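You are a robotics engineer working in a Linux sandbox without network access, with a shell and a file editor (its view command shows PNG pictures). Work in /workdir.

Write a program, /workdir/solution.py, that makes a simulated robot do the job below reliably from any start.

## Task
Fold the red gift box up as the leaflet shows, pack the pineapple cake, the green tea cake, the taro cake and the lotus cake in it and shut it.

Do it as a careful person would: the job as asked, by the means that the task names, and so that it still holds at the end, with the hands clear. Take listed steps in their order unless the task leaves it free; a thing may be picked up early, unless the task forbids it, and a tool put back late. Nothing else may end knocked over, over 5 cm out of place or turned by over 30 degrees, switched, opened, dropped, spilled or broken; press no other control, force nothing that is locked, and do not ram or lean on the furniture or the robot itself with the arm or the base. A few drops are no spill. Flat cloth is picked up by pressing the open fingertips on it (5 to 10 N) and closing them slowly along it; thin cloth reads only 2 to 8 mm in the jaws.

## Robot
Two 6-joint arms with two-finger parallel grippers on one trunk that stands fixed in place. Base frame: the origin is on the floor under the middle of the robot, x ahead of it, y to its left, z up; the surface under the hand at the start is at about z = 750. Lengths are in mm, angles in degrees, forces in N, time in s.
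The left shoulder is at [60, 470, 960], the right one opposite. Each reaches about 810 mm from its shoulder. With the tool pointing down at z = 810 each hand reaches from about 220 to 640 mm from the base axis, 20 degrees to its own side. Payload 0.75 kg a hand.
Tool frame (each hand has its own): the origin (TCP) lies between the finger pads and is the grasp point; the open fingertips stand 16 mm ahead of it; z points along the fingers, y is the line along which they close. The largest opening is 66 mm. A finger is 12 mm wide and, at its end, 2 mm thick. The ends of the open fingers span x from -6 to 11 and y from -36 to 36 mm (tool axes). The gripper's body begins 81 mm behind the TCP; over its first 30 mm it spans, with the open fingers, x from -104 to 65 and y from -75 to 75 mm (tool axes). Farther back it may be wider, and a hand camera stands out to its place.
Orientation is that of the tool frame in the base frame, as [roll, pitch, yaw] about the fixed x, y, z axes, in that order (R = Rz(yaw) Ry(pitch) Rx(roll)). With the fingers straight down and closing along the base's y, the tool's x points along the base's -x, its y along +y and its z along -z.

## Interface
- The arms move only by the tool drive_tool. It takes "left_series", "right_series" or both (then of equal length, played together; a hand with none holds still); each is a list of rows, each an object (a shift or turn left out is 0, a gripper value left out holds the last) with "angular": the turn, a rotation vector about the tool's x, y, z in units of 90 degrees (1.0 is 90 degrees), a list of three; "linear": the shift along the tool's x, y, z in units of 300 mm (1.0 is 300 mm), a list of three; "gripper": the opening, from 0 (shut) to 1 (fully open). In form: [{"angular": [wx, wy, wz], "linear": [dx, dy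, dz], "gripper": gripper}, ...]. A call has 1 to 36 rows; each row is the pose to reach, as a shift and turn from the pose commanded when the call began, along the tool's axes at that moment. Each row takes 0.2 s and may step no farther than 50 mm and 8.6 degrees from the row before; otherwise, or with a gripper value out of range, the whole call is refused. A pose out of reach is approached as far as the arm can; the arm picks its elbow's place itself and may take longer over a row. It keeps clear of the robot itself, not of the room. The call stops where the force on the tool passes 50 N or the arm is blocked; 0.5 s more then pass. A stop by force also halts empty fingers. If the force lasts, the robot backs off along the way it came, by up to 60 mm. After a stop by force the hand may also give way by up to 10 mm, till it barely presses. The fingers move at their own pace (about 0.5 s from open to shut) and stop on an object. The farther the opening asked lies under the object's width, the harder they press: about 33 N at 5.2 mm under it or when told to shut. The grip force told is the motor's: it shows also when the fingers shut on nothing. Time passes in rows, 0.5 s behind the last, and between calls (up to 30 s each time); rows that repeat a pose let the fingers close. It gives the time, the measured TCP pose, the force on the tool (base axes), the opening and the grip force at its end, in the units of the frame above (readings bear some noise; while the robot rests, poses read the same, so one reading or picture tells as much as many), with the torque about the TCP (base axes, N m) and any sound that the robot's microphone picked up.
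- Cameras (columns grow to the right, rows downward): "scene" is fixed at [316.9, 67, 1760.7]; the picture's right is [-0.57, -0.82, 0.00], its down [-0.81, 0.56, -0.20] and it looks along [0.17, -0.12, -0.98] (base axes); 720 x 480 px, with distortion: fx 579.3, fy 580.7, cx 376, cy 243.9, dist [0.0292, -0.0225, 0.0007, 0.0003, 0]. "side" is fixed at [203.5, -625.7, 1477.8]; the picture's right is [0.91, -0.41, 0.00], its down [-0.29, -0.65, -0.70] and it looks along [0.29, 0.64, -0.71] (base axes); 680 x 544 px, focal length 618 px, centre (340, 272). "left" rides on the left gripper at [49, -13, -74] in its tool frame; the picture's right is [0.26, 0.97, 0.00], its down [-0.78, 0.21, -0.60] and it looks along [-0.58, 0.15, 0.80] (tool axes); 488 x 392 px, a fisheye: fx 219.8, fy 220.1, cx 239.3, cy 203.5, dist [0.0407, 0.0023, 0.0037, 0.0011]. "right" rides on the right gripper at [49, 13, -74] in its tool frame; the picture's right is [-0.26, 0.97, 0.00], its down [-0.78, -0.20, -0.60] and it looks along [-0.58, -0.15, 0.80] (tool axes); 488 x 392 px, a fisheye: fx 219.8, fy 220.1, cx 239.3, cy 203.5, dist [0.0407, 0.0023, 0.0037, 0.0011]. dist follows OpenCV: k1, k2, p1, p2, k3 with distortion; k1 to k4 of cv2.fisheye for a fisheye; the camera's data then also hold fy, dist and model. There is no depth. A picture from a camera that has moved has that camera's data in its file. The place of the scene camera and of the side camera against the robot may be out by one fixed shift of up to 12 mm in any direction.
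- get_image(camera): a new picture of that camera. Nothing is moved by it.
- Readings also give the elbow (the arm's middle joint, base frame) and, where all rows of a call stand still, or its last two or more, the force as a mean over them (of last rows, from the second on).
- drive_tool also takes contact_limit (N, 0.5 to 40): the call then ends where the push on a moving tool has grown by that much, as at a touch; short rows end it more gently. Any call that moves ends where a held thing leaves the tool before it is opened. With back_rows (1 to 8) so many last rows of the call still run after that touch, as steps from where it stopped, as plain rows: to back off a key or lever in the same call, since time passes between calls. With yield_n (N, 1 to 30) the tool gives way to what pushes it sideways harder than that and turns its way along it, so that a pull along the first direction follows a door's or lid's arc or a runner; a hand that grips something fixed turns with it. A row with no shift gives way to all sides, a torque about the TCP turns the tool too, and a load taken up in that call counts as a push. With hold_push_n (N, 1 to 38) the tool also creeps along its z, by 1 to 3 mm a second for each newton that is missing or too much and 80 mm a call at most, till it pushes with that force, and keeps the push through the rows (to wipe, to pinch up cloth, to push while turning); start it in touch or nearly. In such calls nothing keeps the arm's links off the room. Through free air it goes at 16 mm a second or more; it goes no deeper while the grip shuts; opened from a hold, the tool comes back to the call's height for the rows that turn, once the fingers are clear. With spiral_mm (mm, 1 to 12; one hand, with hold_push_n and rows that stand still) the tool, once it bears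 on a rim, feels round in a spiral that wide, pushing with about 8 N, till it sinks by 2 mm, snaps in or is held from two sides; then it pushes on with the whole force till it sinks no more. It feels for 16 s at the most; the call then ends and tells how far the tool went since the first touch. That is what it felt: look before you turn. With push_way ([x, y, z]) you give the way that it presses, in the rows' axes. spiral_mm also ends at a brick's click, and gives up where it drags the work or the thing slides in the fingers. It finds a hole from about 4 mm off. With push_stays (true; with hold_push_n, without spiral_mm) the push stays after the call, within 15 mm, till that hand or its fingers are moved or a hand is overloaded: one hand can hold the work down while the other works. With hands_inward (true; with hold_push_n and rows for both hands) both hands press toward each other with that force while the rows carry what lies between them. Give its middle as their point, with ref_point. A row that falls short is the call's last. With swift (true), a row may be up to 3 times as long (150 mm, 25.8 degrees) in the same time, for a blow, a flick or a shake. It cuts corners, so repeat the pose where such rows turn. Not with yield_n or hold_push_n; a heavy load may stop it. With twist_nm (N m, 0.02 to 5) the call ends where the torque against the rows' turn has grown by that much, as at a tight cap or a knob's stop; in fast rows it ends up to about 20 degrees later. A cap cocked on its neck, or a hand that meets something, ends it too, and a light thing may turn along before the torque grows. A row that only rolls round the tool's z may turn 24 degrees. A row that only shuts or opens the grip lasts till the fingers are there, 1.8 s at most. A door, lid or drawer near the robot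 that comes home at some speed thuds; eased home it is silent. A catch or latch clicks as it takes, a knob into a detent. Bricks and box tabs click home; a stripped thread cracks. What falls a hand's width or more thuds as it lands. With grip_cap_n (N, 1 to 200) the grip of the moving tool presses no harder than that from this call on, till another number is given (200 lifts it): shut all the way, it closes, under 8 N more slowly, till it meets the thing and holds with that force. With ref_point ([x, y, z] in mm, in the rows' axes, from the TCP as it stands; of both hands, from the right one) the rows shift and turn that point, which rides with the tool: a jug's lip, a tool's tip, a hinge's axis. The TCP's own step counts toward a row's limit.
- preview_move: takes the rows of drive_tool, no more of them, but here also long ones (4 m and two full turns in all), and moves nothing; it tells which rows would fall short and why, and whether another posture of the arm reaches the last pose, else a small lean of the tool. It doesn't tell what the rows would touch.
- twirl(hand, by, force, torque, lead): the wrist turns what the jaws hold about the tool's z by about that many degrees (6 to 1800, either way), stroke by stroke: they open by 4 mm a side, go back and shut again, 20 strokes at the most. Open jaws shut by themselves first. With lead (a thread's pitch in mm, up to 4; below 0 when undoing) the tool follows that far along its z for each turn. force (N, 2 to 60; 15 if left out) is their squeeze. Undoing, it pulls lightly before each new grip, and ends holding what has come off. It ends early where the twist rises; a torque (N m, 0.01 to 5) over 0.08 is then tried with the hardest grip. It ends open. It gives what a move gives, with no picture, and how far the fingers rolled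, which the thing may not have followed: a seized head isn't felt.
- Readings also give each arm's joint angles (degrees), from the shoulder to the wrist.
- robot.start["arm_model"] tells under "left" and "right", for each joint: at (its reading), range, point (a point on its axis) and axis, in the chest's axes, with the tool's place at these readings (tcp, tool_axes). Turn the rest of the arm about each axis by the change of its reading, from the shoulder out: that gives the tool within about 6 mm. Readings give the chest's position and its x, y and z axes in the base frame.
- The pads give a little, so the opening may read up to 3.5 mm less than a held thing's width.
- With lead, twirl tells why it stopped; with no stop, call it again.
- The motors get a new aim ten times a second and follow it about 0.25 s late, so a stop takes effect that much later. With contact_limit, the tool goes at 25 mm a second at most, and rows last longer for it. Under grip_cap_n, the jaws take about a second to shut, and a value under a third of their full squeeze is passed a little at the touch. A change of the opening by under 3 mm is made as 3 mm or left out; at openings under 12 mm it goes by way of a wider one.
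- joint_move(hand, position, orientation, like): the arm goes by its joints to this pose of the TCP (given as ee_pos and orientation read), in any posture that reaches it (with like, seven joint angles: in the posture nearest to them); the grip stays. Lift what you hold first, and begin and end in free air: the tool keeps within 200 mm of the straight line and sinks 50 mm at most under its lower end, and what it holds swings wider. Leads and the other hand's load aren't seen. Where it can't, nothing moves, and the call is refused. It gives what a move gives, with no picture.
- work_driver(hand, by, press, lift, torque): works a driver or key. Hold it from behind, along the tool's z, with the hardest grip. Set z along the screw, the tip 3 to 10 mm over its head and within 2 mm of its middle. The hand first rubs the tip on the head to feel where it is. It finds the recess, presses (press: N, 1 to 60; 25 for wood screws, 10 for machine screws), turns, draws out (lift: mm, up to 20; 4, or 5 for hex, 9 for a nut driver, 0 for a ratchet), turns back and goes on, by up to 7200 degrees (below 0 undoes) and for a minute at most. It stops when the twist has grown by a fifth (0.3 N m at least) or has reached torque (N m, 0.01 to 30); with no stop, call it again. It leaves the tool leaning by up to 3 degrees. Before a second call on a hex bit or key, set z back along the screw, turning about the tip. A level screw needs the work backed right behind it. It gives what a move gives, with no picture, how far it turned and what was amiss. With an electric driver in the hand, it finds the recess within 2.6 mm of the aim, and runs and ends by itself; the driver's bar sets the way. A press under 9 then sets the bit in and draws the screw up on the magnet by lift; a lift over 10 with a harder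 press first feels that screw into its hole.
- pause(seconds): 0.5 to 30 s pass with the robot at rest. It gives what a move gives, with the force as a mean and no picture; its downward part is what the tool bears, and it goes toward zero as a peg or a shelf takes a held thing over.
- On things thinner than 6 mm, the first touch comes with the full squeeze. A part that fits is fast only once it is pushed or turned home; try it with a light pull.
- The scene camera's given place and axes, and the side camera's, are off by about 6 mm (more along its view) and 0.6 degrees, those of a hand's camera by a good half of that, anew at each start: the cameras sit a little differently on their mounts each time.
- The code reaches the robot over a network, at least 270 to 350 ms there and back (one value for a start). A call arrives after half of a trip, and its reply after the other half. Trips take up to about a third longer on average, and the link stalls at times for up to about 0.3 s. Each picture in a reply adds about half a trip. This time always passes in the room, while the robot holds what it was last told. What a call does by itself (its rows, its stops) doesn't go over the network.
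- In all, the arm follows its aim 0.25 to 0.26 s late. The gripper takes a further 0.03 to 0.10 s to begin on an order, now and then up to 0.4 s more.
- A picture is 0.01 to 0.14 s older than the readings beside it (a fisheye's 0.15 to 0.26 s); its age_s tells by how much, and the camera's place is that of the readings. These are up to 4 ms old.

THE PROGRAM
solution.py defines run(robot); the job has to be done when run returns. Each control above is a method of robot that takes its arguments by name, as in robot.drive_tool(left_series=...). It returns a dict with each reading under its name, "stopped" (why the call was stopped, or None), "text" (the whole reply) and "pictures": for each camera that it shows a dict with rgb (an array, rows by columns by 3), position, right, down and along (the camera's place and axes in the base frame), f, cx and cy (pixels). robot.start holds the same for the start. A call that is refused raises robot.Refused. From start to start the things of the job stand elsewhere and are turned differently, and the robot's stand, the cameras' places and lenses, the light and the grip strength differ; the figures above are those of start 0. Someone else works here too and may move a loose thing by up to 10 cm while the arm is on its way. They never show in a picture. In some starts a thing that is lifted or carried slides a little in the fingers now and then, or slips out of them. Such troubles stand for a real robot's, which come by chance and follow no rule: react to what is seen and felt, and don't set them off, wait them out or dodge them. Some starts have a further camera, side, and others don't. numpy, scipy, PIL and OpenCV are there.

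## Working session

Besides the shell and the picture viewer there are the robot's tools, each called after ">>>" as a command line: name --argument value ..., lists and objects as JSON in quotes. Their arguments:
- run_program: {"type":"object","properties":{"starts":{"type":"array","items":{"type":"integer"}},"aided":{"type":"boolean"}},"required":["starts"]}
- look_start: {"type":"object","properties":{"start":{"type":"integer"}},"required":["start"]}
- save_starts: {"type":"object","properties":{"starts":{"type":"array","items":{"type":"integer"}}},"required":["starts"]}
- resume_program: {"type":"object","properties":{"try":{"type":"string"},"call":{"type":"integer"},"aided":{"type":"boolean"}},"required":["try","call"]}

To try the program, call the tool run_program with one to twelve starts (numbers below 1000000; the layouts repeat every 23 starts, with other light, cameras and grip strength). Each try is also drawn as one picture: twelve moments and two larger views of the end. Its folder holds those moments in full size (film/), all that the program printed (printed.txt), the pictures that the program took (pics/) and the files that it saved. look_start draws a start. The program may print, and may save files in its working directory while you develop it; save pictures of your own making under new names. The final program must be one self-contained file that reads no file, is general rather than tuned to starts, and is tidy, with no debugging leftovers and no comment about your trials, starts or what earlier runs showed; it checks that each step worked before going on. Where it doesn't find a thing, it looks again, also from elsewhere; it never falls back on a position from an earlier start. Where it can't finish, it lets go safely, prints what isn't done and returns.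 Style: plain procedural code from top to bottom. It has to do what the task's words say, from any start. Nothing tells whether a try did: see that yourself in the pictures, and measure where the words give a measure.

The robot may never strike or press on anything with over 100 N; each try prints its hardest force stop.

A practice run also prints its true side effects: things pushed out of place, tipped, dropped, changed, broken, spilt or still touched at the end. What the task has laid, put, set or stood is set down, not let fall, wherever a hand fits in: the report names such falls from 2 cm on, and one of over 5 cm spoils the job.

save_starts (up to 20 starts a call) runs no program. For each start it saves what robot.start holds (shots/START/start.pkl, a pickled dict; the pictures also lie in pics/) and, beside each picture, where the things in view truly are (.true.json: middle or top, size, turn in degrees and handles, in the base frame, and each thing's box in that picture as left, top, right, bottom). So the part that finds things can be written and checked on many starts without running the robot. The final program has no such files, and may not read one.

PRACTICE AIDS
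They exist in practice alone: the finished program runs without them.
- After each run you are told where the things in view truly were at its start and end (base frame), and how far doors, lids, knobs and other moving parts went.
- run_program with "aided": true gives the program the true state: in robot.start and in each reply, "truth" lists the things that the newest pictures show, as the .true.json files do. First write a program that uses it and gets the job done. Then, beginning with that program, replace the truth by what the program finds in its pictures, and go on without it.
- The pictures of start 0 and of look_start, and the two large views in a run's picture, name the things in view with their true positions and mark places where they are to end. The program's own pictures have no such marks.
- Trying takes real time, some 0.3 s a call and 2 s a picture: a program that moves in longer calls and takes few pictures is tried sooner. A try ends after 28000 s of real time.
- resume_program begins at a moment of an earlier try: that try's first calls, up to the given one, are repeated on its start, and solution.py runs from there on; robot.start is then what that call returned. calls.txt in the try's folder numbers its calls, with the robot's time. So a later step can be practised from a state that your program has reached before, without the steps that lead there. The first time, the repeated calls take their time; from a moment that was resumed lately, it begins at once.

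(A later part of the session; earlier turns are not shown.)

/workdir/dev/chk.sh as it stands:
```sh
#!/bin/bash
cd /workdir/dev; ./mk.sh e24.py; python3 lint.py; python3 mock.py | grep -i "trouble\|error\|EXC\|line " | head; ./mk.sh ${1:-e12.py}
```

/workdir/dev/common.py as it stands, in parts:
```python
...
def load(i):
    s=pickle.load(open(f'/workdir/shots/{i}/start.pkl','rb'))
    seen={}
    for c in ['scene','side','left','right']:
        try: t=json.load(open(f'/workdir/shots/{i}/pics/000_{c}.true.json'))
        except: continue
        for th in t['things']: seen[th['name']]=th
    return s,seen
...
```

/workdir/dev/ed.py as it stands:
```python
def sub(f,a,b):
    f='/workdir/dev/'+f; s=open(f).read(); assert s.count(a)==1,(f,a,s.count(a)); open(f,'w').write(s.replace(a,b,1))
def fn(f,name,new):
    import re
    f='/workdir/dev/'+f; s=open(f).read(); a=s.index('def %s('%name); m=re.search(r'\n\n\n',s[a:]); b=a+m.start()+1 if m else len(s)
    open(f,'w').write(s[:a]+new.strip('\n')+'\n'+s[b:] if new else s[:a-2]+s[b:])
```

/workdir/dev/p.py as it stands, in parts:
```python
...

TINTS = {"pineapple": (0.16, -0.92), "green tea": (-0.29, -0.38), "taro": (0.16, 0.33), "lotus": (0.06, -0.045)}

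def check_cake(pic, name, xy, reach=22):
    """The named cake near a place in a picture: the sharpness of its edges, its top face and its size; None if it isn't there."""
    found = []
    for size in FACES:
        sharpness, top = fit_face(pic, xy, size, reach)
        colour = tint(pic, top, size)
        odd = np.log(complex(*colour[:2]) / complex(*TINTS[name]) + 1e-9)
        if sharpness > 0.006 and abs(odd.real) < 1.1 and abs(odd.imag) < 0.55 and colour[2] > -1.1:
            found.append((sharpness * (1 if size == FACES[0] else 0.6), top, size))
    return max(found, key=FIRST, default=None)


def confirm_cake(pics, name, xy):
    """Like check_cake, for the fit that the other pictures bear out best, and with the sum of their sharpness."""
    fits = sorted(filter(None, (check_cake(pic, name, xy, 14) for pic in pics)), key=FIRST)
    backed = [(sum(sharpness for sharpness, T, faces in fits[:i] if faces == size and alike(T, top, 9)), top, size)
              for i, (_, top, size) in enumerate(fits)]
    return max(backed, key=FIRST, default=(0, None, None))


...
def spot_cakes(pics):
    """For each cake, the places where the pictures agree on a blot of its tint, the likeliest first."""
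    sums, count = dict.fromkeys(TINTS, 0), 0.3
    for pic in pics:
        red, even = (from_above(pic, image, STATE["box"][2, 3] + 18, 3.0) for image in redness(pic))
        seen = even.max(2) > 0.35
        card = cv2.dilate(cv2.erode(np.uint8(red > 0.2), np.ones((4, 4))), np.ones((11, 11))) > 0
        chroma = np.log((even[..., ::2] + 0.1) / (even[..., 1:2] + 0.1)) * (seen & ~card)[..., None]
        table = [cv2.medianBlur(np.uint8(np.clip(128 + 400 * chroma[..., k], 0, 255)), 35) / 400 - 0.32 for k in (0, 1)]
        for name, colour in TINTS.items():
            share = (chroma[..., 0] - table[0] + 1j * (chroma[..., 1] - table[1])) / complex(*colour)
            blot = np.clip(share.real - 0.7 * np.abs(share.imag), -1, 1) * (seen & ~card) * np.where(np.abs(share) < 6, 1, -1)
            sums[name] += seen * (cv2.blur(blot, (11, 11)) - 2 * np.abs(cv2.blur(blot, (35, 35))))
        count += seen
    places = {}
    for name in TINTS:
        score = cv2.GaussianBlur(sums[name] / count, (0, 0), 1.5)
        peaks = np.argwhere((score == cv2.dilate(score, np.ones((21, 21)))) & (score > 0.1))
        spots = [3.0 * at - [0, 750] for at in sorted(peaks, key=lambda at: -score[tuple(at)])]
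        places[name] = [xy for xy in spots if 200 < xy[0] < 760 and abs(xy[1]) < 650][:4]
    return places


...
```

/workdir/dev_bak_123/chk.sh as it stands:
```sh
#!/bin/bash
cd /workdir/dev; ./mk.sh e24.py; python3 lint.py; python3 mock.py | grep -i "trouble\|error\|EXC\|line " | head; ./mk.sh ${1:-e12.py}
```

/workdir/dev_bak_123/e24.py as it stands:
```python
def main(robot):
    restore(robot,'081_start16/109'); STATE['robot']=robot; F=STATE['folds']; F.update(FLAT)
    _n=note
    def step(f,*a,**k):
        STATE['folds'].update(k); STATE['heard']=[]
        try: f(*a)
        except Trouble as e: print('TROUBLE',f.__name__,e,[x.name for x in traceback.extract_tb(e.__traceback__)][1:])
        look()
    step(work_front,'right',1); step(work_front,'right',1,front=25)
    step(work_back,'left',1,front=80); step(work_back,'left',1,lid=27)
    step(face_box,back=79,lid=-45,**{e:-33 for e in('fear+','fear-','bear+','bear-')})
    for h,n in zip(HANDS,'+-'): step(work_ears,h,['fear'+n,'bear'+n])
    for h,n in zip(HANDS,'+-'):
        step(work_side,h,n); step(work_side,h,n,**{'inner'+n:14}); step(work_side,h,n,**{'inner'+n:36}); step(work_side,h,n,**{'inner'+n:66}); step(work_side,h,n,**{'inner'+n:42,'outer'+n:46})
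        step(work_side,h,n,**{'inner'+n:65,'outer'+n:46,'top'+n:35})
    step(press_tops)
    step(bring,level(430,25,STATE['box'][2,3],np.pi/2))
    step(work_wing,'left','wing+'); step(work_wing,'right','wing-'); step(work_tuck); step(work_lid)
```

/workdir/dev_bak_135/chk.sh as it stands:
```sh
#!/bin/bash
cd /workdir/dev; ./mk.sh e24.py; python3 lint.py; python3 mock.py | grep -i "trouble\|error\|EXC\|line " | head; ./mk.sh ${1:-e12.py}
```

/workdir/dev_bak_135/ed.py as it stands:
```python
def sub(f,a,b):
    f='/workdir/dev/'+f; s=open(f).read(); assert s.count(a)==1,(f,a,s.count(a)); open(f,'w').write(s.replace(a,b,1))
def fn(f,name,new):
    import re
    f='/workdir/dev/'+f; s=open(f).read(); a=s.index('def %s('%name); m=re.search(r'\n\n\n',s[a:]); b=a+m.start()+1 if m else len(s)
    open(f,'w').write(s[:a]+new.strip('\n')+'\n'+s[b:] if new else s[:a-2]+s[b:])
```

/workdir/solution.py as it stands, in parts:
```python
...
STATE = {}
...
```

View /workdir/v/m.png

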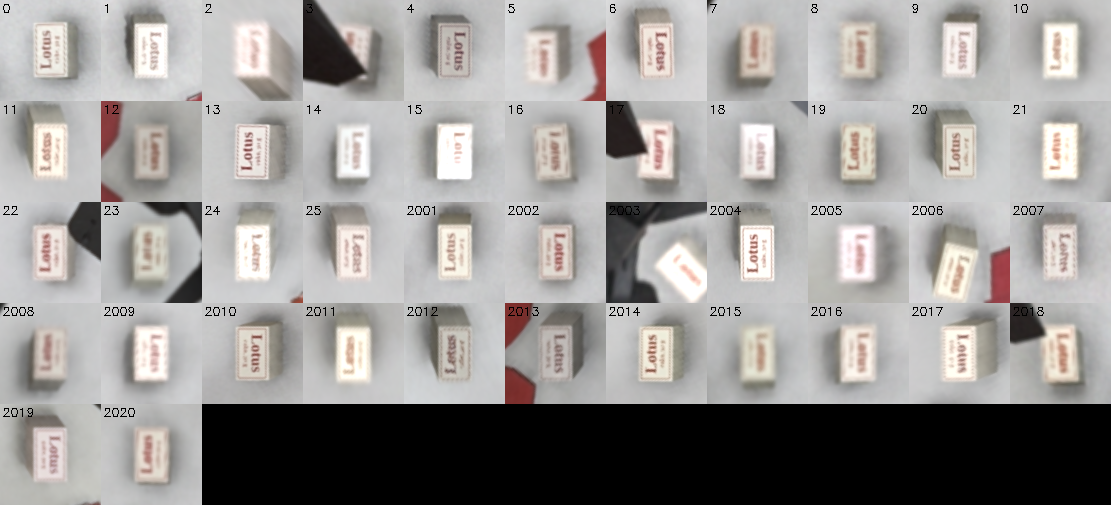

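```bash
cd /workdir/dev; cat > /tmp/e.py <<'E'
from ed import *
sub('p.py','"lotus": (0.06, -0.045)}','"lotus": (0.06, -0.025)}')
sub('p.py','abs(odd.imag) < 0.55 and','abs(odd.imag) < 0.5 + 0.04 / np.hypot(*TINTS[name]) and')
sub('p.py','share.real - 0.7 * np.abs(share.imag)','share.real - min(0.7, 4 * np.hypot(*colour)) * np.abs(share.imag)')
sub('p.py','abs(xy[1]) < 650][:4]','abs(xy[1]) < 650][:6]')
E
PYTHONPATH=. python3 /tmp/e.py; ./chk.sh && echo built; cat > an44.py <<'E'
import sys,json,glob,os,time; sys.path.insert(0,'/workdir')
from solution import *
import builtins
print=builtins.print
seen={}
for f in sorted(glob.glob('/workdir/runs/*/over*.pkl')):
    n=int(f.split('start')[1].split('/')[0]); c=int(f.split('over')[1][:-4])
    if c<90: seen[n]=f
for n,f in sorted(seen.items())[int(sys.argv[1])::2]:
    try: pics,box,truth=pickle.load(open(f,'rb'))
    except Exception as e: continue
    STATE['box']=box; k=2*len({p['name'] for p in pics}); pics=pics[:k]; t=time.time()
    pl=spot_cakes(pics)['lotus']; r=[confirm_cake(pics,'lotus',xy) for xy in pl]; s=np.array([x[0] for x in r]); i=np.argmax(s)
    tr=truth.get('lotus cake')
    print(n,k,'rank',i,(s*1000).round().astype(int).tolist(),r[i][1][:2,3].round() if s[i] else None,tr and tr['centre'][:2] or '','%.0fs'%(time.time()-t),flush=True)
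E
export OMP_NUM_THREADS=1; python3 an44.py 0 > /tmp/a0 & python3 an44.py 1 > /tmp/a1; wait; sort -n /tmp/a0 /tmp/a1
```

```text
undefined set() unused set()
built
0 8 rank 0 [88, 0] [ 507. -383.] [505.0, -383.0] 3s
1 8 rank 0 [104, 0] [572. -81.] [570.0, -81.0] 3s
2 8 rank 0 [67, 0, 0] [ 603. -186.] [595.0, -188.0] 4s
3 8 rank 0 [93, 0] [ 410. -254.] [413.0, -248.0] 3s
4 8 rank 0 [50, 0, 0] [ 404. -479.] [405.0, -479.0] 5s
5 8 rank 0 [44, 0, 0, 0, 0] [ 538. -144.] [537.0, -143.0] 7s
6 8 rank 1 [0, 68] [ 609. -354.] [606.0, -351.0] 3s
7 8 rank 0 [59, 0] [ 379. -288.] [378.0, -290.0] 3s
8 8 rank 1 [0, 69, 0, 0, 0, 0] [ 487. -256.] [495.0, -254.0] 8s
9 8 rank 0 [80, 0, 11, 0] [ 444. -162.] [450.0, -161.0] 6s
10 8 rank 0 [51] [ 544. -446.] [537.0, -450.0] 2s
11 8 rank 1 [0, 107, 0] [ 496. -225.] [493.0, -225.0] 4s
12 8 rank 0 [75] [ 285. -105.] [283.0, -105.0] 2s
13 8 rank 0 [78, 0] [ 497. -407.] [503.0, -405.0] 3s
14 8 rank 0 [65] [ 364. -410.] [358.0, -408.0] 2s
15 8 rank 0 [94, 0, 0, 0, 0, 0] [ 363. -396.] [359.0, -400.0] 8s
16 8 rank 0 [29, 0, 0, 0, 0, 0] [ 657. -174.] [655.0, -180.0] 8s
17 8 rank 0 [22, 0, 0] [ 416. -288.] [415.0, -295.0] 5s
18 8 rank 0 [82, 0] [ 275. -224.] [275.0, -227.0] 3s
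19 8 rank 1 [0, 56, 0] [ 421. -212.] [423.0, -209.0] 4s
20 8 rank 0 [67] [ 672. -225.] [672.0, -222.0] 2s
21 8 rank 1 [0, 96] [ 437. -315.] [440.0, -312.0] 3s
22 8 rank 0 [68, 0, 0, 0, 0, 0] [ 615. -184.] [620.0, -178.0] 8s
28 8 rank 0 [74, 0, 0] [ 537. -144.] [537.0, -143.0] 4s
1001 8 rank 1 [0, 65] [ 284. -104.]  3s
1002 8 rank 0 [75, 0] [ 498. -407.]  3s
1003 8 rank 1 [0, 76] [ 362. -409.]  3s
1004 8 rank 0 [29, 0, 0] [ 362. -395.]  4s
1005 8 rank 1 [0, 63] [ 657. -174.] [655.0, -180.0] 3s
1006 8 rank 0 [91, 0, 0, 0, 0, 0] [ 416. -291.] [415.0, -295.0] 8s
1007 8 rank 1 [0, 65, 0, 0] [ 276. -226.] [275.0, -227.0] 6s
1008 8 rank 1 [0, 77, 0] [ 421. -211.] [423.0, -210.0] 4s
1009 8 rank 0 [76, 0] [ 672. -226.] [672.0, -222.0] 3s
1010 8 rank 0 [62, 0, 0] [ 437. -316.] [440.0, -312.0] 4s
1011 8 rank 0 [50] [ 617. -184.] [620.0, -178.0] 2s
1012 8 rank 1 [0, 90] [ 507. -383.] [505.0, -383.0] 3s
1013 8 rank 0 [37, 0, 0] [572. -80.] [570.0, -81.0] 4s
1014 8 rank 2 [0, 0, 114, 0, 0, 9] [ 602. -188.]  8s
1015 8 rank 0 [59] [ 412. -253.]  2s
1016 8 rank 1 [0, 75, 0, 0] [ 405. -478.]  6s
1017 8 rank 0 [86, 0, 0] [ 537. -144.]  4s
1018 8 rank 0 [26, 0] [ 610. -354.]  3s
1019 8 rank 0 [97] [ 379. -290.]  2s
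1020 8 rank 1 [0, 59, 0, 0, 0, 0] [ 487. -256.]  8s
1021 8 rank 1 [0, 81, 0] [ 445. -162.]  4s
```

```bash
cd /workdir/dev
./chk.sh && echo built
```

```text
undefined set() unused set()
built
```

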